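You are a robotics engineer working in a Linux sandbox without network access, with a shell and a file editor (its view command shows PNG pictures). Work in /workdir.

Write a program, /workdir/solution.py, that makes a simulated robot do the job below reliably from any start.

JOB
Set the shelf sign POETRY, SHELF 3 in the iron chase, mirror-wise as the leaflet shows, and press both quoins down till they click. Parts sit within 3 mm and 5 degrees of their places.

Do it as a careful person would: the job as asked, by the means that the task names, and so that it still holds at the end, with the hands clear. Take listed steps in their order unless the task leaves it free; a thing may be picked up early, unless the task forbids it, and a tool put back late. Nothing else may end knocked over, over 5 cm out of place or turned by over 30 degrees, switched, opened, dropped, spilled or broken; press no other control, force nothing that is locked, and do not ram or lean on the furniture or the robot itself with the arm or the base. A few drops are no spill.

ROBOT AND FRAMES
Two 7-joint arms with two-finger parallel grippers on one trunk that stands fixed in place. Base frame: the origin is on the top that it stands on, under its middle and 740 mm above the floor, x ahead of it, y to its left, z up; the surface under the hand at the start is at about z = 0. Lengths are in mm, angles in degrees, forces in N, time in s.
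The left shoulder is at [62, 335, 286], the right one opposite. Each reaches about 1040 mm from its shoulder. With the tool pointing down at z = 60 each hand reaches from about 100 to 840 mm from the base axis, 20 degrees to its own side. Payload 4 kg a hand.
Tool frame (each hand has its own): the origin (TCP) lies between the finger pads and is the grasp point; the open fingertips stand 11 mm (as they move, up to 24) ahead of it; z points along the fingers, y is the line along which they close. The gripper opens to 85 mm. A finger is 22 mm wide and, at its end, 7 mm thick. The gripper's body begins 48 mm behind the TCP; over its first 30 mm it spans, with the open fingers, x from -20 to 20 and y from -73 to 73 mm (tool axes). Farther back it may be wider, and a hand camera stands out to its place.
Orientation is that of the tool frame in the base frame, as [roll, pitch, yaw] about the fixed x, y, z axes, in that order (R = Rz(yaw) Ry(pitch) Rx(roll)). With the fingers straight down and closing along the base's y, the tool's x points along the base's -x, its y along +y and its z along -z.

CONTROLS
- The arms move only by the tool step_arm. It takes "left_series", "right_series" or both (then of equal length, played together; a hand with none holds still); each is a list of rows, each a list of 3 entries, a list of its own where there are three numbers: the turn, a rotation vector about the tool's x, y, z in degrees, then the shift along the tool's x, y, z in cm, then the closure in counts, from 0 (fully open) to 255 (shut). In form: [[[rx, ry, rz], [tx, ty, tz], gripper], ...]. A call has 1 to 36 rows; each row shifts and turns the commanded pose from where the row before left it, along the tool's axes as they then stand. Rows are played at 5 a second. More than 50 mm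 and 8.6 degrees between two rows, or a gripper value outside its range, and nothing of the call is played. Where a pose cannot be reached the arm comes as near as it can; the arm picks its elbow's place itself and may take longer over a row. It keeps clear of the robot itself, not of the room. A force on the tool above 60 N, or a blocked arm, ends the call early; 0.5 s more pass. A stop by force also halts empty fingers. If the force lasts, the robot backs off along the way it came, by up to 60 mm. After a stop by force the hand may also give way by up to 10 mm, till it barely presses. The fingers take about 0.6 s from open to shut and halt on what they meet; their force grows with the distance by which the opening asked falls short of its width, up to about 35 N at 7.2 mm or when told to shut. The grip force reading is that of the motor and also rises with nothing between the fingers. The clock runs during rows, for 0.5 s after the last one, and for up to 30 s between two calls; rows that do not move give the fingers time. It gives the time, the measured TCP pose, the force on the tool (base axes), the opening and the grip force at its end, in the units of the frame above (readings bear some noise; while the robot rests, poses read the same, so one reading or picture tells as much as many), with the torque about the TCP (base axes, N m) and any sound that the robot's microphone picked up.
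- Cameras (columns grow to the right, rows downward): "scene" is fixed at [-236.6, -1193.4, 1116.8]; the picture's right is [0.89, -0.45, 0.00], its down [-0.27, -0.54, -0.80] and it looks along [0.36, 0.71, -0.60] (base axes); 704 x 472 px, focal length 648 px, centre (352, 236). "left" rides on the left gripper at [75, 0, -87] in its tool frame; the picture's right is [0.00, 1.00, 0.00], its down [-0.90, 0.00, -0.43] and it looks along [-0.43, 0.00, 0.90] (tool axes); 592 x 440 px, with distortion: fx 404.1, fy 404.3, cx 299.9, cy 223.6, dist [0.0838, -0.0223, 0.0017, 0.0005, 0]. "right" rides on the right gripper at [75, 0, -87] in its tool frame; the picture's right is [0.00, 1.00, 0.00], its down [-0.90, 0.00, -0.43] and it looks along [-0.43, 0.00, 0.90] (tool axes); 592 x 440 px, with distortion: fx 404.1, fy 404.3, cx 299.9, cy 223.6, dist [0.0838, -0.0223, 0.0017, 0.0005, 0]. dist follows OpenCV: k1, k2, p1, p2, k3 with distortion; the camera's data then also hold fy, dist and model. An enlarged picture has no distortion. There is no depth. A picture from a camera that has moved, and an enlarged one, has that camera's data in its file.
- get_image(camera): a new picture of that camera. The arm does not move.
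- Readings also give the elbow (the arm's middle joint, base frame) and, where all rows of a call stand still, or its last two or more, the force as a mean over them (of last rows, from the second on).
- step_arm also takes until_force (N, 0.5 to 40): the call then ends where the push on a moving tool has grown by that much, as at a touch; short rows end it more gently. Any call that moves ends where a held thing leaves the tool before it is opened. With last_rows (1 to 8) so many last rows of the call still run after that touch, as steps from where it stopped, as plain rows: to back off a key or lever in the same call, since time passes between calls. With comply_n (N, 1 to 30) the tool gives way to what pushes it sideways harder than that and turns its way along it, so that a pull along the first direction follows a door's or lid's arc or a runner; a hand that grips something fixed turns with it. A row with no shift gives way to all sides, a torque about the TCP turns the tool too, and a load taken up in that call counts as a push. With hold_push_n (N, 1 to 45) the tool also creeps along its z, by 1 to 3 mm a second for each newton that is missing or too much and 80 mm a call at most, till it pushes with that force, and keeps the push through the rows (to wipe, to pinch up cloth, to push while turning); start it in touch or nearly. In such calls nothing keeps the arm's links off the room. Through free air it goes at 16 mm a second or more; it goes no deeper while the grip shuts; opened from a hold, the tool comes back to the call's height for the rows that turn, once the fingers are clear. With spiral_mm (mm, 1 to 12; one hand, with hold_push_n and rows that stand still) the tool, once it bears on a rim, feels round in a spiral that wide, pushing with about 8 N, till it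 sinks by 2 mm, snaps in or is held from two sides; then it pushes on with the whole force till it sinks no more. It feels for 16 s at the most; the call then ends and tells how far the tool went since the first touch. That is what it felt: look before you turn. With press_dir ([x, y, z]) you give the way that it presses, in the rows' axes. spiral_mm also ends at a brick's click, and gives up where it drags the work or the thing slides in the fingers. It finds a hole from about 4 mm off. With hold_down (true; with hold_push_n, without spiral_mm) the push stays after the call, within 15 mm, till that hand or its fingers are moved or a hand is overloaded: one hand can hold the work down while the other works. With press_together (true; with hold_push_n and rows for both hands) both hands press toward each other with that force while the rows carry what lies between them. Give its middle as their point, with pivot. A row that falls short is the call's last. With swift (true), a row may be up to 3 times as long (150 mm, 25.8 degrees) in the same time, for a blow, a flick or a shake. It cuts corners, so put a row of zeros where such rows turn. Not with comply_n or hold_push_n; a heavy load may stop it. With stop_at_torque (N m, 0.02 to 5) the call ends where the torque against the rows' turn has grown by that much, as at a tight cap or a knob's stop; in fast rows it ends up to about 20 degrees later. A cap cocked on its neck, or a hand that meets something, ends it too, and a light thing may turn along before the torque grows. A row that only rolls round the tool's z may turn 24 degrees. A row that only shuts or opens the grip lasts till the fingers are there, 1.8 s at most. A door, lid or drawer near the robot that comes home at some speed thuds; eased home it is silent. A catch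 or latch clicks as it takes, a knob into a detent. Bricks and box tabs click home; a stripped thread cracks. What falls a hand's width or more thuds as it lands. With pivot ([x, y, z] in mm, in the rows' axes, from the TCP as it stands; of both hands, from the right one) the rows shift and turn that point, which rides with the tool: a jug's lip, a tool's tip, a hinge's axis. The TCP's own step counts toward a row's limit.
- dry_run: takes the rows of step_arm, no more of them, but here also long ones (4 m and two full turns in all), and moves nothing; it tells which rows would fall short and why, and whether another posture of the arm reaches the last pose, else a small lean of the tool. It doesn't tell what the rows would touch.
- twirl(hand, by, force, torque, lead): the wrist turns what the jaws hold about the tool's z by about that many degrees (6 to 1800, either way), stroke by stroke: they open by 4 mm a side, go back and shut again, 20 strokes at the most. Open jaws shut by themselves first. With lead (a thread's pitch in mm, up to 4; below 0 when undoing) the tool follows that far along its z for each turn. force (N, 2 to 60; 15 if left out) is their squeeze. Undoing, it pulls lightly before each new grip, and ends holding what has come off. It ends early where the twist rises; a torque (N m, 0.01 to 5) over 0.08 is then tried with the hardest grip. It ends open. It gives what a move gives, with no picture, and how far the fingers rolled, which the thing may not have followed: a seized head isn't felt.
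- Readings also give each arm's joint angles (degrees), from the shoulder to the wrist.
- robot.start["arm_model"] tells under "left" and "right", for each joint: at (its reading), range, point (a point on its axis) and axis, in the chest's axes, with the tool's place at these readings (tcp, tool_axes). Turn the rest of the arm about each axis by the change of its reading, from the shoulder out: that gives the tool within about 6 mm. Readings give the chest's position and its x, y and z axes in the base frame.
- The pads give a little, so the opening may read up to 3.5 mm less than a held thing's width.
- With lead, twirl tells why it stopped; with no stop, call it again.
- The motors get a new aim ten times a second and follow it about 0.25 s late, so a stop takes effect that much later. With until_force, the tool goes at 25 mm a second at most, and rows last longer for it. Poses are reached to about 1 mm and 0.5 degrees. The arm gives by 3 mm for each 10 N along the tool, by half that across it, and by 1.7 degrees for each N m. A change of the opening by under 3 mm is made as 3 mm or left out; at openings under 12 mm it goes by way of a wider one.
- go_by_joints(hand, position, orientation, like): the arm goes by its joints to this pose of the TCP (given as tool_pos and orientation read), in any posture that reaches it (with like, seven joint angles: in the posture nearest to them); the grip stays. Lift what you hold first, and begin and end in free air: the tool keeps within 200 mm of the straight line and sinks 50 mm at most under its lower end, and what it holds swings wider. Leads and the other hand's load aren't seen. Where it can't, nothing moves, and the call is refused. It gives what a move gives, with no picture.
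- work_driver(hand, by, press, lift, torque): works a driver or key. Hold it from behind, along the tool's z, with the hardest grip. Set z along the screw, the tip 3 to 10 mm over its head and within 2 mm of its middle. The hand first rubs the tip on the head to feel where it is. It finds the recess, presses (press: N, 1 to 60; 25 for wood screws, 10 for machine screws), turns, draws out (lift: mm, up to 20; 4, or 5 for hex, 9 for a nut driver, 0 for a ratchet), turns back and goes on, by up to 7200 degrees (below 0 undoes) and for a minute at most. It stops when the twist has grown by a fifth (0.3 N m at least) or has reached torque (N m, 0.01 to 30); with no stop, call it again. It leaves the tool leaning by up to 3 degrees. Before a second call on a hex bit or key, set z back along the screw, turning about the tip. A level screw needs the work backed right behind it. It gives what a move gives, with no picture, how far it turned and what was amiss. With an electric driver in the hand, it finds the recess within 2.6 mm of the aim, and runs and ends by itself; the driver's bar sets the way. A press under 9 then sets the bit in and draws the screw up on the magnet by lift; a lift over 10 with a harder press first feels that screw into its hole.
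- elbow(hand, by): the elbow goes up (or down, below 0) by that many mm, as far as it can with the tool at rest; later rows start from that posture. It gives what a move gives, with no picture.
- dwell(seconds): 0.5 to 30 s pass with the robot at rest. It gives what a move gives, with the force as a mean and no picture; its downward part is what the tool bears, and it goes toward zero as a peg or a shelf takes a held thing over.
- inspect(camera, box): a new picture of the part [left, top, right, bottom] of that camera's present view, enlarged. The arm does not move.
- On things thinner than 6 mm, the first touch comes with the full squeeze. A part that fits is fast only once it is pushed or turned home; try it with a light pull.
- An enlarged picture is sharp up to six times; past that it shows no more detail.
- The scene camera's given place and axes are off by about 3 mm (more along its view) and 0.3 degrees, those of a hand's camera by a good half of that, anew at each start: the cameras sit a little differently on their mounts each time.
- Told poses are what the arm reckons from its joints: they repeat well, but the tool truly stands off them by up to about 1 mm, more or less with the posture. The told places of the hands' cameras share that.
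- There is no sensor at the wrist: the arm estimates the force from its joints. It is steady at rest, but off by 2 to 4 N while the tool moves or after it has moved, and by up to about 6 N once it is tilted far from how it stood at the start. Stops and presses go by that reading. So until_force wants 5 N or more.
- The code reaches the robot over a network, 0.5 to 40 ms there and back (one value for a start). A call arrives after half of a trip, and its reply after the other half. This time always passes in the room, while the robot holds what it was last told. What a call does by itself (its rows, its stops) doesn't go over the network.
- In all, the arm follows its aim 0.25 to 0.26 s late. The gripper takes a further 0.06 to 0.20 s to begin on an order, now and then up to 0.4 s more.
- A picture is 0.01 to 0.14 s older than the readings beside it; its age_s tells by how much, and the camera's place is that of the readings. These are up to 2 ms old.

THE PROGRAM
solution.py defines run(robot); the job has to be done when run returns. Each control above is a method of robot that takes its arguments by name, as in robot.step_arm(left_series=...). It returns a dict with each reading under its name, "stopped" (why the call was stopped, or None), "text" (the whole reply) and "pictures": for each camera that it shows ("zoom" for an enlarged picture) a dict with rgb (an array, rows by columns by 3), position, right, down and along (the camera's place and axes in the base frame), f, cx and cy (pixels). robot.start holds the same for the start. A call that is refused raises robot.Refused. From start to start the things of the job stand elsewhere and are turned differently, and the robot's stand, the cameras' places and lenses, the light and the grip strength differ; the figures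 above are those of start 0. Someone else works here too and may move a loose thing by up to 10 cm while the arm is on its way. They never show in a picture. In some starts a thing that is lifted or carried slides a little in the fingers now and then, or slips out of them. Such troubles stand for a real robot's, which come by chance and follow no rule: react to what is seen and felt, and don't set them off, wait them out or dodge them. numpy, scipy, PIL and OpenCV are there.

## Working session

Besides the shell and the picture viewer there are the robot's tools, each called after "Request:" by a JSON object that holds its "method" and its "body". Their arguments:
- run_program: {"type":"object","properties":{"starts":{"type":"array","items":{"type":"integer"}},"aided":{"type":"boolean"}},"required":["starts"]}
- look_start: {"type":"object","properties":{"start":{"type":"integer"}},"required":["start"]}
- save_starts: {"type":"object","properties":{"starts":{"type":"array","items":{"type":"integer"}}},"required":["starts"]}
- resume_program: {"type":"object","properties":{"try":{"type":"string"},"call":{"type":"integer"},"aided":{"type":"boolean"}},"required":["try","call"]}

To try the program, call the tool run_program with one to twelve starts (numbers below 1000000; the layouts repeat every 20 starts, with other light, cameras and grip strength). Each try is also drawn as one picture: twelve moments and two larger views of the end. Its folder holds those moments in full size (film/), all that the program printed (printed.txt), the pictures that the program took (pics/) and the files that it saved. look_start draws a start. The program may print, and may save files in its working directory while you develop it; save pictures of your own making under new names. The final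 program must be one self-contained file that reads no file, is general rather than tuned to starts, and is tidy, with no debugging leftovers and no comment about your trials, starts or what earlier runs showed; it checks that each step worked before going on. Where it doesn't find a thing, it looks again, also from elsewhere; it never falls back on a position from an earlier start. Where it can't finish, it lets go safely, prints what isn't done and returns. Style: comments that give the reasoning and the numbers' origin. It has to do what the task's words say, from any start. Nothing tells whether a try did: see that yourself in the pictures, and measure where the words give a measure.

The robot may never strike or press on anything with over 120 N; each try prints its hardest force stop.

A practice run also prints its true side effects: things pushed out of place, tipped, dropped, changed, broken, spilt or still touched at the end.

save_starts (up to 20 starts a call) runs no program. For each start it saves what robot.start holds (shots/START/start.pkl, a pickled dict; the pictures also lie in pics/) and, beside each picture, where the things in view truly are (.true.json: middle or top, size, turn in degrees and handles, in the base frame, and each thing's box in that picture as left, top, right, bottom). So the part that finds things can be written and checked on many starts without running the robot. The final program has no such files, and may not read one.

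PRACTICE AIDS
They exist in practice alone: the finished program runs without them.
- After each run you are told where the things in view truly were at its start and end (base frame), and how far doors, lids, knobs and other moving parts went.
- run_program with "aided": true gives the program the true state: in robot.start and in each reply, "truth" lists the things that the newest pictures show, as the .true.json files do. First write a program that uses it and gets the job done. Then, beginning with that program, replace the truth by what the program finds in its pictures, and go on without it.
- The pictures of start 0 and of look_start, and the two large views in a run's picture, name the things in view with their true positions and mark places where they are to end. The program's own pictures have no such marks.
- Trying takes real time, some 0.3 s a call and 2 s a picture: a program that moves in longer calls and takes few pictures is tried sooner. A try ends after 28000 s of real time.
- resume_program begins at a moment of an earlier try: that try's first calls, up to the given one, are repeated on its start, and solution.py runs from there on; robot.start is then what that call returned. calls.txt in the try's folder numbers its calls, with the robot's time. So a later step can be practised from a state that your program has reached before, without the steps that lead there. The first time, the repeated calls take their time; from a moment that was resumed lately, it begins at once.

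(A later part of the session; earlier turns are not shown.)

```bash
cd /workdir; cat src/55_hunt.py
```

```text
# ---------------------------------------------------------------------------
# Finding a part that has fallen. It may lie on any face, aslant, or on top of other
# things, so its whole pose is searched for, in views from several sides.
# ---------------------------------------------------------------------------

def box_faces(size, count=4):
    """Points spread over a box's faces, and their normals, as long as their share of area."""
    steps = (np.arange(count) + .5) / count - .5
    points, normals = [], []
    for axis, side, a, b in itertools.product(range(3), (-1, 1), steps, steps):
        points.append(np.roll((side / 2, a, b), axis) * size)
        normals.append(np.eye(3)[axis] * side * size.prod() / size[axis] / count ** 2)
    return np.array(points), np.array(normals)


class Hunt:
    DIRECTIONS = 8      # edges are sorted by direction, so that clutter across them doesn't count

    def __init__(self, scene, kind, views, middle):
        """The views are (view, the table's colour in it)."""
        # Most parts bounce less than 110 mm; one that goes farther is left to a survey.
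        self.kind, reach = kind, 110 + kind.size.max() / 2
        self.charts = [Chart(view, table, middle, reach, 1.) for view, table in views]
        self.grid = self.charts[0].points
        self.heights = np.zeros(self.grid.shape[:2], np.float32)
        for box in sorted(scene.obstacles(), key=lambda box: corners(box)[:, 2].max()):
            hull = cv2.convexHull(np.int32(np.rint((corners(box) - self.grid[0, 0])[:, :2])))
            cv2.fillConvexPoly(self.heights, hull, corners(box)[:, 2].max())
        # The known things' places are unsure by a mm; that mustn't lift a part onto them.
        self.ground = cv2.erode(self.heights, np.ones((4, 4)))
        self.evidence = [self.weigh(scene, chart) for chart in self.charts]
        self.fronts = [self.front_in(chart.view) for chart in self.charts]
        self.edges = [self.edges_in(chart.view) for chart in self.charts]
        self.outline = Outline(solid_edges(corners((frame(), kind.size))), 12, least=4)

    def cells(self, points, eye=None):
        """The grid's cells under the points, or in line with them and the eye."""
        if eye is not None:
            points = eye + (points - eye) * (eye[2] - Chart.HEIGHT) / (eye[2] - points[..., 2:])
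        index = np.int32(np.clip(points - self.grid[0, 0] + .5, 0, len(self.grid) - 1))
        return index[..., 1], index[..., 0]

    def weigh(self, scene, chart):
        """1 where only the lost part explains the colour, -1 where it speaks against it."""
        material, masks = self.kind.material, chart.masks
        in_chase = CHASE.covers(scene.chase, chart.points, 4)
        dark = (masks['grey'] | masks['table']) & (chart.light < np.where(in_chase, -.25, -.7))
        weights = np.where(masks[material] & ~dark, 1., -1.)
        if material in ('wood', 'grey'):
            weights[dark] = -.2     # iron and shadow, but just as well ink or a shaded side
        alike = [part.box for part in scene.loose if part.kind.material == material]
        alike += moved(scene.chase, [part.box for part in scene.forme
                                     if part.kind.material == material])
        alike += scene.tall_boxes()
        if material == 'brown':
            alike += [box for tray in scene.trays for box in moved(tray, TRAY.boxes)]
        known = np.zeros_like(chart.valid)
        known[chart.valid] = chart.covered(alike, chart.valid, 2.5)
        weights[known & (weights > -1)] = 0
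        # On set letters, it shows by hiding their ink.
        for part in scene.forme if material == 'wood' else ():
            for line in part.kind.glyph[:1] if part.kind.is_letter else ():
                ink = np.zeros(weights.shape, np.uint8)
                cv2.fillPoly(ink, [np.stack(self.cells(carry(
                    scene.chase @ part.pose, np.insert(line, 2, part.kind.size[2] / 2, 1)),
                    chart.view.eye)[::-1], 1) for line in part.kind.glyph], 1)
                ink = cv2.erode(ink, np.ones((3, 3))) > 0
                weights[ink] = np.where(dark[ink], -2, 2)
        return cv2.GaussianBlur(weights * chart.valid, (0, 0), 1.5)

    def front_in(self, view):
        """For each cell, the height at which its line of sight meets a known thing."""
        front = np.zeros_like(self.heights)
        for z in range(3, 31, 3):
            ray = (self.grid - view.eye) * (view.eye[2] - z) / (view.eye[2] - Chart.HEIGHT)
            front[self.heights[self.cells(view.eye + ray)] >= z] = z
        return front

    def edges_in(self, view):
        """The edge strength across each direction, widened to 1.5 mm either way."""
        width = 2 * int(1.5 * view.focal / view.eye[2]) + 1
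        steps = [np.linalg.norm(view.slopes[0] * np.cos(a) + view.slopes[1] * np.sin(a), axis=2)
                 for a in np.arange(self.DIRECTIONS) * np.pi / self.DIRECTIONS]
        across = [np.maximum(step - np.roll(steps, self.DIRECTIONS // 2, 0)[k], 0)
                  for k, step in enumerate(steps)]
        return np.array([cv2.blur(cv2.dilate(step / (step + EDGE_STEP), np.ones((width, width))),
                                  (width, width)) for step in across])

    def sighting(self, near):
        """The middle of the most telling patch in the first view, or else this point."""
        chart, size = self.charts[0], np.sort(self.kind.size)
        patches = chart.blobs(chart.tidied(self.evidence[0] > .3, 5, 6), 60, 5 * size[1] * size[2],
                              whole=False)
        if not patches:
            return near
        return chart.points[max(patches, key=lambda patch: patch.sum() / (
            50 + np.linalg.norm((chart.points[patch].mean(0) - near)[:2])))].mean(0)

    def settle(self, axes, places):
        """The middles of parts that are turned so and lowered at these (x, y)."""
        points = np.vstack([self.outline.points, corners((frame(), self.kind.size))])
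        places = np.insert(places, 2, 0, axis=1)
        points = points @ axes.transpose(0, 2, 1) + places[:, None]
        places[:, 2] = (self.ground[self.cells(points)] - points[..., 2]).max(1)
        return places

    def likeness(self, axes, places):
        """How well each pose agrees with the colours and the edges of all views."""
        def placed(points):
            return points @ axes.transpose(0, 2, 1) + places[:, None]

        spots, areas = box_faces(self.kind.size)
        spots, points = placed(spots), placed(self.outline.points)
        ahead = placed(self.outline.points + self.outline.along)
        total = 0
        for chart, evidence, front, edges in zip(self.charts, self.evidence, self.fronts,
                                                 self.edges):
            view = chart.view
            sight = ((view.eye - places)[:, None] @ axes)[:, 0]
            sight /= np.linalg.norm(sight, axis=1, keepdims=True)
            cells = self.cells(spots, view.eye)
            shown = np.maximum(sight @ areas.T, 0) * (spots[..., 2] > front[cells] - 1)
            total += (evidence[cells] * shown).sum(1) / np.abs(areas).sum() * 4
            cells, pixels = self.cells(points, view.eye), view.project(points)
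            shown = ((self.outline.faces @ sight.T).max(1).T > 0) & chart.valid[cells]
            shown &= points[..., 2] > front[cells] - 1
            along = view.project(ahead) - pixels
            direction = np.arctan2(-along[..., 0], along[..., 1]) / np.pi * self.DIRECTIONS
            column, row = np.clip(np.int32(pixels + .5), 0, np.array(edges.shape[:0:-1]) - 1).T
            strength = edges[np.int32(np.rint(direction)) % self.DIRECTIONS, row.T, column.T]
            total += 2 * ((strength - .3) * shown).mean(1)
        return total / len(self.charts)

    def search(self, near, reach):
        """The likeliest pose of the part's box, from each face that it may lie on."""
        def poses(x, y, *angles, rest):
            axes = Rotation.from_euler('xyz', np.column_stack(angles), True).as_matrix() @ rest
            return axes, self.settle(axes, np.column_stack([x, y]))

        def misfit(values, rest):
            axes, places = poses(*values, rest=rest)
            # Of two poses that look alike, the lower one is the likelier to rest.
            return places[:, 2] / 300 - self.likeness(axes, places)

        results = []
        # Nothing that it may lean on is over 30 mm high.
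        lean = np.degrees(np.arctan(30 / self.kind.size.max()))
        for rest in self.kind.rests[:3]:
            result = differential_evolution(
                misfit, [(near[0] - reach, near[0] + reach), (near[1] - reach, near[1] + reach),
                         (-45, 45), (-lean, lean), (-10, 190)], args=(rest,), popsize=40,
                maxiter=70, tol=0, vectorized=True, updating='deferred', polish=False, seed=0)
            axes, places = poses(*result.x[:, None], rest=rest)
            results.append((-result.fun, frame(places[0], axes[0])))
        return results

    def printed_side(self, pose):
        """The letter's two poses whose face is on the side of this box that shows ink."""
        spots, areas = box_faces(self.kind.size, 8)
        points = carry(pose, spots * np.where(areas, 1, .85))
        inked, seen = np.zeros((2, len(points)))
        for chart, front in zip(self.charts, self.fronts):
            cells, sight = self.cells(points, chart.view.eye), chart.view.eye - pose[:3, 3]
            facing = np.sign(areas) @ (sight @ pose[:3, :3]) / np.linalg.norm(sight)
            shown = np.maximum(facing - .1, 0) * chart.valid[cells] * (points[:, 2] > front[cells])
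            seen += shown
            inked += shown * ~(chart.masks['wood'] | chart.masks['brown'])[cells]
        # Ink covers a quarter of a face or more. A side that is out of sight counts as
        # half of that, so it wins where all the others are bare.
        sides = [(inked[side].sum() + .25) / (seen[side].sum() + 2) for side in
                 (areas @ spin(Y, turn)[:, 2] > 1e-6 for turn in range(0, 360, 90))]
        axes = spin(Y, 90 * np.argmax(sides))
        return [pose @ frame(axes=axes @ spin(Z, turn)) for turn in (0, 180)]

    def refined(self, pose, blockers):
        views = [chart.view for chart in self.charts]
        lean = min(6, 300 / self.kind.size.max())
        for freedoms in 2 * (on_table(2.5, 4), [(False, Z, 2.5), (True, X, lean), (True, Y, lean)]):
            pose, score = fit(views, self.kind.outline, pose, freedoms, blockers, rounds=3)
        return score, pose

    def find(self, scene, near):
        """The part, if it is near this point."""
        results = self.search(near, 20 + self.kind.size.max() / 3)
        best, pose = max(results, key=lambda result: result[0])
        # Bare table scores about 0, a reglet in a tray of its own colour 0.6, others over 1.
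        if best < .3:
            return None
        poses = (self.printed_side(pose) if self.kind.is_letter
                 else [pose for score, pose in results if score > best - .15])
        blockers = [(middle, size - 3) for middle, size in scene.obstacles()]
        score, pose = max((self.refined(pose, blockers) for pose in poses), key=lambda r: r[0])
        # The edges of a true find score 0.65 and more.
        if score < .55:
            return None
        flat = laid_flat(self.kind, pose, scene.floor_under(pose[:3, 3]))
        if np.abs(carry(flat, self.kind.vertices) - carry(pose, self.kind.vertices)).max() < 2.5:
            pose = flat
        part = Part(self.kind, pose)
        part.has_fallen = part.examined = True
        return part
```

```bash
cd /workdir; cat src/80_job.py
```

```text
# ---------------------------------------------------------------------------
# The job
# ---------------------------------------------------------------------------

ALOFT = 310.        # the leaflet's top is at 265, and going by joints may sink 50 mm
OVERVIEW = 330.     # a camera this high shows 150 mm all round: farther than things get moved
TOUCH = 9.          # a touch, well above the 2 to 4 N by which the force reading is off
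OVERSHOOT = 3.      # the arm gives 1.7 N a mm, so this pushes with 5 N; the chase slides at 13
# With so many parts set, all are checked: before each line is shut in by its reglet, before
# the quoins go in, and before they are pressed.
CHECKPOINTS = (8, 16, 18, 20)
# Where the left hand stands for a look over the table, and the right one opposite.
# From 410 mm up, these views overlap by half and cover all that the hands can reach.
SURVEY = [(360, y, 410) for y in (90, 225, 360, 490)]
CLOSER_SURVEYS = [[(x, y, 300) for y in (20, 170, 320, 470)] for x in (430, 300)]


class Job:
    def __init__(self, robot):
        self.hands = [Hand(robot, name) for name in ('left', 'right')]
        self.scene = Scene()
        self.planner = Planner(self.scene, self.hands, self.make_way)
        self.held = None        # the move whose part is between the fingers
        self.missing = None     # a part that has fallen, as it was last known
        self.in_doubt = True    # whether the chase needs a fresh look
        self.amiss = []         # the set parts that the last such look did not find
        self.locked = []        # the slots of the quoins that have clicked

    # -- getting about

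    def travel(self, hand, goal, boxes):
        way = hand.route(hand.aim, goal, self.scene.obstacles(), boxes, hand.twist)
        if way is None:
            raise Mishap(f'no clear way for the {hand.name} hand')
        hand.go(way)

    @staticmethod
    def lookout(hand, x, y, z):
        """A pose on the hand's own side whose camera looks straight down."""
        return pointing((x, hand.side * y, z), -90 * hand.side, 22)

    def go_aloft(self, hand, goal):
        """Rise above the leaflet, then swing to the goal."""
        radius, azimuth, z, twist, _ = hand.polar(hand.aim, hand.twist)
        # The other arm's pedestal may be in the way; straight ahead there is more room.
        for share in (1, .7, .3) if z < ALOFT - 30 else ():
            with contextlib.suppress(Mishap):
                self.travel(hand, hand.from_polar(np.clip(radius, 330, 400), azimuth * share, ALOFT,
                                                  np.clip(twist, -130, 130), 0),
                            hand_boxes(hand.read('opening')))
                break
        if hand.pose[2, 3] < ALOFT / 2:
            raise Mishap(f'the {hand.name} hand finds no way up')
        hand.swing_to(goal)

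    def park(self, hand):
        if not hand.parked:
            self.go_aloft(hand, self.lookout(hand, *SURVEY[-1]))
            hand.parked = True

    def make_way(self, hand):
        for other in self.hands:
            if other is not hand:
                self.park(other)

    def rise(self, hand):
        """Go straight up till the fingertips are above all that lies about."""
        tips = carry(hand.aim, tip_ahead(hand.read('opening')) * Z)
        if tips[2] < HOVER + 10:
            hand.go([shifted(hand.aim, (HOVER + 12 - tips[2]) * Z)])

    # -- looking

    def survey(self, stations):
        """Look over the table from these (x, y, z) and their mirror images."""
        charts = []
        for hand in self.hands:
            self.make_way(hand)
            hand.set_opening(WIDE_OPEN)
            for station in stations:
                self.go_aloft(hand, self.lookout(hand, *station))
                if hand.table is None:
                    hand.calibrate()
                view = hand.view()
                charts.append(Chart(view, hand.table, view.eye, .8 * view.eye[2], 1.25))
        self.scene.find_fixtures(charts)
        self.scene.update(charts)

    def look_down_on(self, box, height, near=None, bearing=None):
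        """Bring a camera over the box, by choice with the hand and yaw of the move near.

        With a bearing, it looks from that side, 30 degrees off the vertical.
        Return the hand, or None if neither gets there.
        """
        if bearing is None:
            asides = [0 * X] + [spin(Z, turn) @ X * .4 for turn in range(0, 360, 60)]
        else:
            asides = [spin(Z, bearing + turn) @ X * .6 for turn in (0, -25, 25)]
        middle, options = box[0][:3, 3], []
        points = np.vstack([middle, corners(box)])
        for aside, hand in itertools.product(asides, self.hands):
            eye = middle * (X + Y) + (aside + Z) * height
            if behind(self.scene.tall_boxes(), eye, middle[None], 20).any():
                continue
            for turn, tilt in itertools.product(range(-180, 180, 30), (25, 16, 8, -5, 45)):
                yaw = turn + yaw_and_tilt(near.pick if near else hand.aim)[0]
                pose = pointing(eye, yaw, tilt) @ frame(-CAMERA)
                shown = in_sight(carry(np.linalg.inv(pose), points))
                # All in sight comes first, then the asked direction, then the least way to go.
                if shown[0]:
                    options.append((20 * (~shown).sum() + 12 * (aside is not asides[0])
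                                    + 12 * bool(near and near.hand is not hand)
                                    + abs(turn) / 20 + abs(tilt - 22) / 5, hand, pose))
        found = self.planner.reach_any(options)
        if found is None:
            return None
        hand, _, way = found
        hand.set_opening(WIDE_OPEN, now=False)
        hand.go(way)
        return hand

    def examine(self, part, near=None):
        """Look at a part from close by, and recognise it afresh. Failing that, look round it."""
        scene = self.scene
        known = [other for other in scene.loose if other is not part]
        if part.has_fallen or part.kind.is_letter and not part.is_upright:
            scene.loose, self.missing = known, part
            return
        # From 175 mm a pixel is 0.4 mm; from 1.7 lengths up, all of a reglet is in sight.
        for height in (max(175, 1.7 * part.kind.size.max()), OVERVIEW):
            hand = self.look_down_on(part.box, height, near)
            scene.loose = [other for other in scene.loose if other is not part]
            if hand is None:
                continue
            scene.update([Chart(hand.view(), hand.table, part.place, .8 * height, height / 250)])
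            found = [new for new in scene.loose
                     if new not in known and np.linalg.norm((new.place - part.place)[:2]) < 35]
            for new in found:
                new.examined = True
                if new.kind.is_quoin:
                    new.pose = tell_bevel(hand.view(zoom_on=new.box), new)
            if any(new.kind is not LUMP for new in found):
                break

    def hunt(self, kind, place):
        """A part that has fallen near the place, sought from high up and then from four sides."""
        scene, known = self.scene, list(self.scene.loose)
        hand = self.look_down_on((frame(place), np.array([140, 140, 0])), OVERVIEW)
        if hand is None:
            return None
        views = [(hand.view(), hand.table)]
        # Letters that the surveys missed must not be taken for it. But whatever else
        # is new in this view may be the fallen part, misjudged.
        scene.update([Chart(*views[0], place, 240, 1.25)])
        scene.loose = [part for part in scene.loose if part in known or not (
            part.kind in (kind, LUMP) or part.kind.material == kind.material != 'wood')]
        near = Hunt(scene, kind, views, place).sighting(place)
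        # From 205 mm up, the fingers clear a part that lies on top of the letters.
        length, facing = kind.size.max(), yaw_and_tilt(hand.aim)[0]
        for bearing in facing + np.arange(0, 360, 90):
            hand = self.look_down_on((frame(near), np.array([length, length, 20])),
                                     max(205, 1.7 * length), bearing=bearing)
            if hand:
                views.append((hand.view(), hand.table))
        return Hunt(scene, kind, views, near).find(scene, near)

    def track_down(self):
        """Find the part that has fallen. Where that fails, a survey will follow."""
        scene, kind, place = self.scene, self.missing.kind, self.missing.place * (X + Y)
        part = self.hunt(kind, place)
        if part is None and CHASE.covers(scene.chase, place, 80):
            part = self.hunt(kind, scene.chase[:3, 3])
        self.missing = None
        if part:
            in_chase = Part(kind, np.linalg.inv(scene.chase) @ part.pose)
            if SLOTS[len(scene.forme)].takes(in_chase):
                scene.forme.append(in_chase)
            else:
                scene.loose.append(part)

    def find(self, kind):
        """The loose parts of this kind, looking ever farther for one if need be."""
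        scene = self.scene

        def candidates():
            return [part for part in scene.loose if part.kind is kind]

        for stations in (SURVEY, *CLOSER_SURVEYS, None):
            # What wasn't recognised, or was seen more often than it exists, may be it.
            for part in scene.suspects(kind):
                if not candidates() and part in scene.loose:
                    self.examine(part)
            # What a close look can't tell either may be it, knocked over.
            for lump in [part for part in scene.loose if part.kind is LUMP and part.examined]:
                if not candidates() and lump in scene.loose and stations is not SURVEY:
                    scene.loose.remove(lump)
                    part = self.hunt(kind, lump.place)
                    scene.loose.append(part or lump)
            if candidates():
                return sorted(candidates(), key=lambda part: not part.examined)
            if stations:
                scene.loose = [part for part in scene.loose if part.examined]
                self.survey(stations)
        raise Stuck(f'the {kind.name} is nowhere to be seen')

    def check_chase(self, view, hiding=()):
        if not self.scene.refit_chase(view, hiding):
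            raise Mishap('the chase is not where it was')

    def check_seat(self, view, part, slot):
        """A slanting glance may be 2 mm out, so whatever it doesn't like gets a straight look."""
        self.check_chase(view)
        self.in_doubt |= not self.scene.measure(view, part, 3) or slot.is_short(part)

    def review(self):
        """Look straight into the chase. A last part that isn't at its place counts as fallen."""
        scene = self.scene
        # While the chase is empty, this is also the best look at which way its lugs lie.
        turns = (0,) if scene.forme else (0, 180)
        for stations in (None, SURVEY, *CLOSER_SURVEYS):
            if stations:
                self.survey(stations)
            if scene.chase is not None:
                # From 280 mm up the chase just fits into the picture.
                hand = self.look_down_on((scene.chase, np.append(CHASE.size, 0)), 280)
                if hand and scene.refit_chase(view := hand.view(), turns=turns):
                    break
        else:
            raise Stuck('the chase is nowhere to be seen')
        self.in_doubt = False
        # A gleam on the iron may pass for a lump. A lost part would be sought and seen anew.
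        scene.loose = [part for part in scene.loose
                       if part.kind is not LUMP or not CHASE.covers(scene.chase, part.place)]
        self.amiss = [part for part in scene.forme if not scene.measure(view, part, 6)]
        if self.amiss and self.amiss[-1] is scene.forme[-1] and not self.locked:
            part = scene.forme.pop()
            self.missing = Part(part.kind, scene.chase @ part.pose)

    # -- handling

    def pick_up(self, move):
        """Look once more from right above, as the part may have been moved; grip it and lift."""
        hand, part = move.hand, move.part
        hand.set_opening(move.opening, now=False)
        hand.go(move.way_there)
        others = [(middle, size - 3) for middle, size in self.scene.obstacles(but=part)]
        pose, score = fit([hand.view()], part.kind.outline, part.pose, on_table(4, 5), others)
        part.examined = False       # whatever goes wrong from here on, look again
        if score < .5 or np.linalg.norm(pose[:3, 3] - part.place) > 3 + part.has_fallen:
            raise Mishap(f'the {part.kind.name} is not where it was')
        move.pick = pose @ np.linalg.inv(part.pose) @ move.pick
        # Moves that feel for a touch are slow, so they begin only a letter's height up.
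        hand.go([shifted(move.pick, 25 * Z)])
        hand.go([move.pick], until_force=TOUCH)
        missed_by = (move.pick - hand.pose)[:3, 3] @ move.pick[:3, :3]
        move.hold = shifted(move.hold, missed_by * (X + Z))
        hand.set_opening(0)
        if not part.is_flat:
            # One that lay aslant may turn either way in the pads, or stay as it is.
            thinnest = part.kind.size.min() - RELIEF
            move.width = np.clip(hand.read('opening'), thinnest, move.opening - 5)
        if not hand.grips(move.width):
            hand.set_opening(move.opening)
            raise Mishap(f'the fingers did not close on the {part.kind.name}')
        self.scene.loose.remove(part)
        self.held = move
        hand.go([shifted(hand.aim, HOVER * Z)])

    @staticmethod
    def check_hold(move, view):
        """A part may have slid down in the fingers. The camera tells that to within 1.5 mm."""
        tool = move.hand.pose
        pose, _ = fit([view], move.part.kind.outline, tool @ move.hold, [(False, Z, 5)])
        if pose[2, 3] < (tool @ move.hold)[2, 3] - 1.5:
            move.hold = np.linalg.inv(tool) @ pose

    def let_go(self, move):
        hand = move.hand
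        hand.move([hand.pose])      # take the push off first, or the fingers would flick the part
        hand.set_opening(release_opening(move.width))
        self.held = None

    def put_on_table(self, move):
        hand, kind = move.hand, move.part.kind
        hand.go([shifted(move.put, 20 * Z)])
        hand.move([move.put], until_force=TOUCH)
        pose = hand.pose @ move.hold
        self.let_go(move)
        part = Part(kind, laid_flat(kind, pose, self.scene.floor_under(pose[:3, 3])))
        # A reglet on end shows little from above; the look before the next grip checks it.
        part.examined = part.top > HOVER + 30
        self.scene.loose.append(part)
        hand.go([shifted(hand.aim, HOVER * Z)])

    def put_back(self):
        """After a mishap, set the held part down to grip it afresh, or note that it has fallen."""
        move = self.held
        hand = move.hand
        hand.set_opening(0)
        if hand.read('opening') < 4:        # the thinnest part is 12 mm thick
            self.held, self.missing = None, Part(move.part.kind, hand.pose @ move.hold)
            return
        if move.slot:
            move.put, move.slot = shifted(move.pick, SET_DOWN * Z), None
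        self.rise(hand)
        self.travel(hand, shifted(move.put, HOVER * Z), move.boxes)
        self.put_on_table(move)

    def put_in_chase(self, move):
        """Lower the part 3 mm or more short of its neighbours, and slide it against them."""
        hand, slot, scene = move.hand, move.slot, self.scene
        size, view = slot.kind.size, hand.view()
        self.check_hold(move, view)
        self.check_chase(view, [(hand.pose @ move.hold, size)])
        right, far = scene.chase[:3, :2].T
        seat = scene.chase @ slot.release
        put = min((seat @ frame(axes=axes) @ np.linalg.inv(move.hold) for axes in slot.kind.alike),
                  key=lambda pose: angle_between(pose, move.put))
        drop = max(SET_DOWN, move.put[2, 3] - put[2, 3])
        if slot.kind.is_quoin:
            # Its foot passes over the lugs till its side meets the reglet, then goes down.
            inward = right if slot.home[0, 3] < -80 else far
            level = (RIM + 1.5 - CHASE.floor) * Z
            start = level - 3 * inward
            slides = [level + 1.5 * inward, level + .5 * inward, drop * Z]
        else:
            neighbours = moved(scene.chase, CHASE.boxes[1:]) + scene.forme_boxes()
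            start = drop * Z + max(
                (-x * right - y * far for x in range(3, 10) for y in range(3, 8)),
                key=lambda by: clearance([(shifted(seat, by), size)], neighbours, 2.7)
                - np.linalg.norm(by) / 50)
            snug = drop * Z + (OVERSHOOT - 1) * far
            slides = [snug + start @ right * right, snug + OVERSHOOT * right]
        hand.heard_click = False
        hand.go([shifted(put, start * (X + Y) + 26 * Z)])
        if stopped := hand.move([shifted(put, start)], until_force=TOUCH):
            # A touch a little early is the floor: the part has slid. Walls are 11 mm higher.
            early = hand.pose[2, 3] - put[2, 3] - start[2]
            if early > 5 or not hand.grips(move.width):
                raise Mishap(f'the {slot.kind.name} stopped on its way down: {stopped}')
            put = shifted(put, (early + .5) * Z)
        hand.move([shifted(put, by) for by in slides], mm=3, until_force=TOUCH + 3)
        if hand.pose[2, 3] - put[2, 3] > drop + 5:
            raise Mishap(f'the {slot.kind.name} did not go down')
        self.let_go(move)
        scene.forme.append(Part(slot.kind, slot.release))
        if slot.kind.is_quoin and hand.heard_click:
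            self.locked.append(slot)
        self.in_doubt |= len(scene.forme) in CHECKPOINTS
        self.rise(hand)
        self.check_seat(hand.view(), scene.forme[-1], slot)

    def bring_on(self, parts):
        """Make the next move with one of these parts, or take the look that has to come first."""
        planner = self.planner
        slot = next(slot for slot in SLOTS[len(self.scene.forme):] if slot.kind is parts[0].kind)
        move = next(filter(None, (planner.plan(part, slot) for part in parts)), None)
        part = move.part if move else parts[0]
        failures = sum(np.linalg.norm(old.part.place - part.place) < 6 for old in planner.failed)
        if not part.examined:
            self.examine(part, move)
        elif move is None or failures > 1:
            planner.failed.clear()
            self.shove(part)
        else:
            planner.failed.append(move)
            self.pick_up(move)
            move.hand.go(move.way_on)
            (self.put_in_chase if move.slot else self.put_on_table)(move)
            planner.failed.pop()

    # -- pushing with the shut fingers

    def shut_fingers_over(self, tip, yaw):
        """Bring some hand's shut fingertips over the point; return the hand and its pose there."""
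        poses = [pointing(tip + (tip_ahead(0) + HOVER) * Z, yaw + turn) for turn in (0, 180)]
        found = self.planner.reach_any([(0, hand, pose) for hand in self.hands for pose in poses])
        if found is None:
            raise Mishap('no hand reaches there')
        hand, hover, way = found
        hand.set_opening(0, now=False)
        hand.go(way + [hover] * 3)
        return hand, shifted(hover, -HOVER * Z)

    def push(self, tip, yaw, stroke):
        """Lower the shut fingertips to the point, make the stroke and rise; return the hand."""
        hand, start = self.shut_fingers_over(tip, yaw)
        hand.go([shifted(start, 28 * Z)])
        hand.go([start], until_force=TOUCH)
        hand.move([shifted(start, stroke)], mm=4, until_force=TOUCH + 3)
        hand.go([shifted(hand.pose, -4 * stroke / np.linalg.norm(stroke))])
        self.rise(hand)
        return hand

    def shove(self, part):
        """Push a part that can't be gripped into the open."""
        found = self.planner.best_shove(part)
        if found is None:
            raise Stuck(f'no hand can get at the {part.kind.name}')
        part.examined = False
        self.push(*found)
        part.pose = shifted(part.pose, found[2])

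    def push_home(self, part, slot):
        """Push a set part toward the right wall or the far one with the edge of the shut fingers.

        They reach down as far as there is room, for pushed near its top a reglet would tip over.
        """
        scene, short = self.scene, slot.shortfall(part)
        part.pushes += 1
        axis = short.argmax()
        way, spot = scene.chase[:3, axis], part.place * (X + Y)
        spot[axis] = corners(part.box)[:, axis].min() - PUSH_BACK
        for z in (CHASE.floor + 2.5, RIM + 1.5):
            tip = carry(scene.chase, spot + z * Z)
            if self.planner.has_room(tip, heading(way)):
                hand = self.push(tip, heading(way), way * (4 + short[axis] + OVERSHOOT))
                part.pose = shifted(slot.home, (part.pose - slot.home)[:3, 3] * np.eye(3)[1 - axis])
                self.check_seat(hand.view(), part, slot)
                return

    def press_quoin(self, part, slot):
        """Press on its middle, ever harder till it clicks: push fits take 5 to 45 N."""
        part.pushes += 1
        quoin = self.scene.chase @ slot.home
        hand, press = self.shut_fingers_over(carry(quoin, slot.kind.size[2] / 2 * Z),
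                                             heading(quoin[:3, 0]))
        self.check_chase(hand.view())
        hand.heard_click = False
        hand.go([shifted(press, 20 * Z)])
        hand.move([shifted(press, -3 * Z)], until_force=6)
        for force in (20, 32, 45):
            if not hand.heard_click:
                hand.play([[*hand.STILL, hand.counts]] * 8, hold_push_n=force)
        if not hand.heard_click:
            # The force reading may be 4 N too high. 2.5 mm more add 8 N.
            hand.play([[[0, 0, 0], [0, 0, .25], hand.counts]])
        hand.lift_off()
        if not hand.heard_click:
            raise Mishap(f'the {slot.kind.name} did not click')
        self.locked.append(slot)

    # -- the whole

    def step(self):
        """Do the most pressing thing that is left to do."""
        scene = self.scene
        if self.held:
            self.put_back()
            return
        for hand in self.hands:
            self.rise(hand)
            if hand.is_contorted:
                self.park(hand)
        fallen = [part for part in scene.loose if part.has_fallen]
        # What three pushes don't mend is left, so that the rest still gets done.
        pushable = [(part, slot) for part, slot in zip(scene.forme, SLOTS) if part.pushes < 3]
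        short = [(part, slot) for part, slot in pushable
                 if not slot.kind.is_quoin and slot.is_short(part)]
        quoins = [(part, slot) for part, slot in pushable
                  if slot.kind.is_quoin and slot not in self.locked]
        if self.missing:
            self.track_down()
        elif fallen:
            self.bring_on(fallen[:1])
        elif self.in_doubt:
            self.review()
        elif short:
            self.push_home(*short[-1])
        elif len(scene.forme) < len(SLOTS):
            self.bring_on(self.find(SLOTS[len(scene.forme)].kind))
        elif quoins:
            self.press_quoin(*quoins[0])
        else:
            raise Stuck('a quoin will not click')

    def work(self):
        steps = collections.Counter()
        while len(self.locked) < 2:
            # A part takes two to six steps, and a fall adds about as many.
            stage = len(self.scene.forme) + len(self.locked)
            steps[stage] += 1
            if steps[stage] > 40:
                raise Stuck('there is no headway')
            try:
                self.step()
            except Mishap as mishap:
                print(f'{mishap}; looking again')
                self.in_doubt = True

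    def wind_up(self):
        """Set down what is still held, and take the hands clear."""
        if self.held:
            with contextlib.suppress(Mishap):
                self.put_back()
        if self.held:
            hand = self.held.hand
            hand.move([shifted(hand.aim, -hand.aim[2, 3] * Z)], until_force=TOUCH)
            self.let_go(self.held)
        for hand in self.hands:
            try:
                self.rise(hand)
                self.park(hand)
            except Mishap as mishap:
                print(f'The {hand.name} hand is not parked: {mishap}.')

    def report(self):
        """Print what is left undone."""
        for slot, part in itertools.zip_longest(SLOTS, self.scene.forme):
            if part is None:
                print(f'Not done: the {slot.kind.name} is not set.')
            elif slot.kind.is_quoin and slot not in self.locked:
                print(f'Not done: the {slot.kind.name} has not clicked.')
            elif part in self.amiss or slot.is_short(part):
                print(f'Not done: the {slot.kind.name} seems to be off its place.')


def run(robot):
    job = Job(robot)
    try:
        job.work()
        job.review()
    except (Stuck, Mishap, robot.Refused) as reason:
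        print(f'Stopping: {reason}.')
    finally:
        job.wind_up()
        job.report()
```

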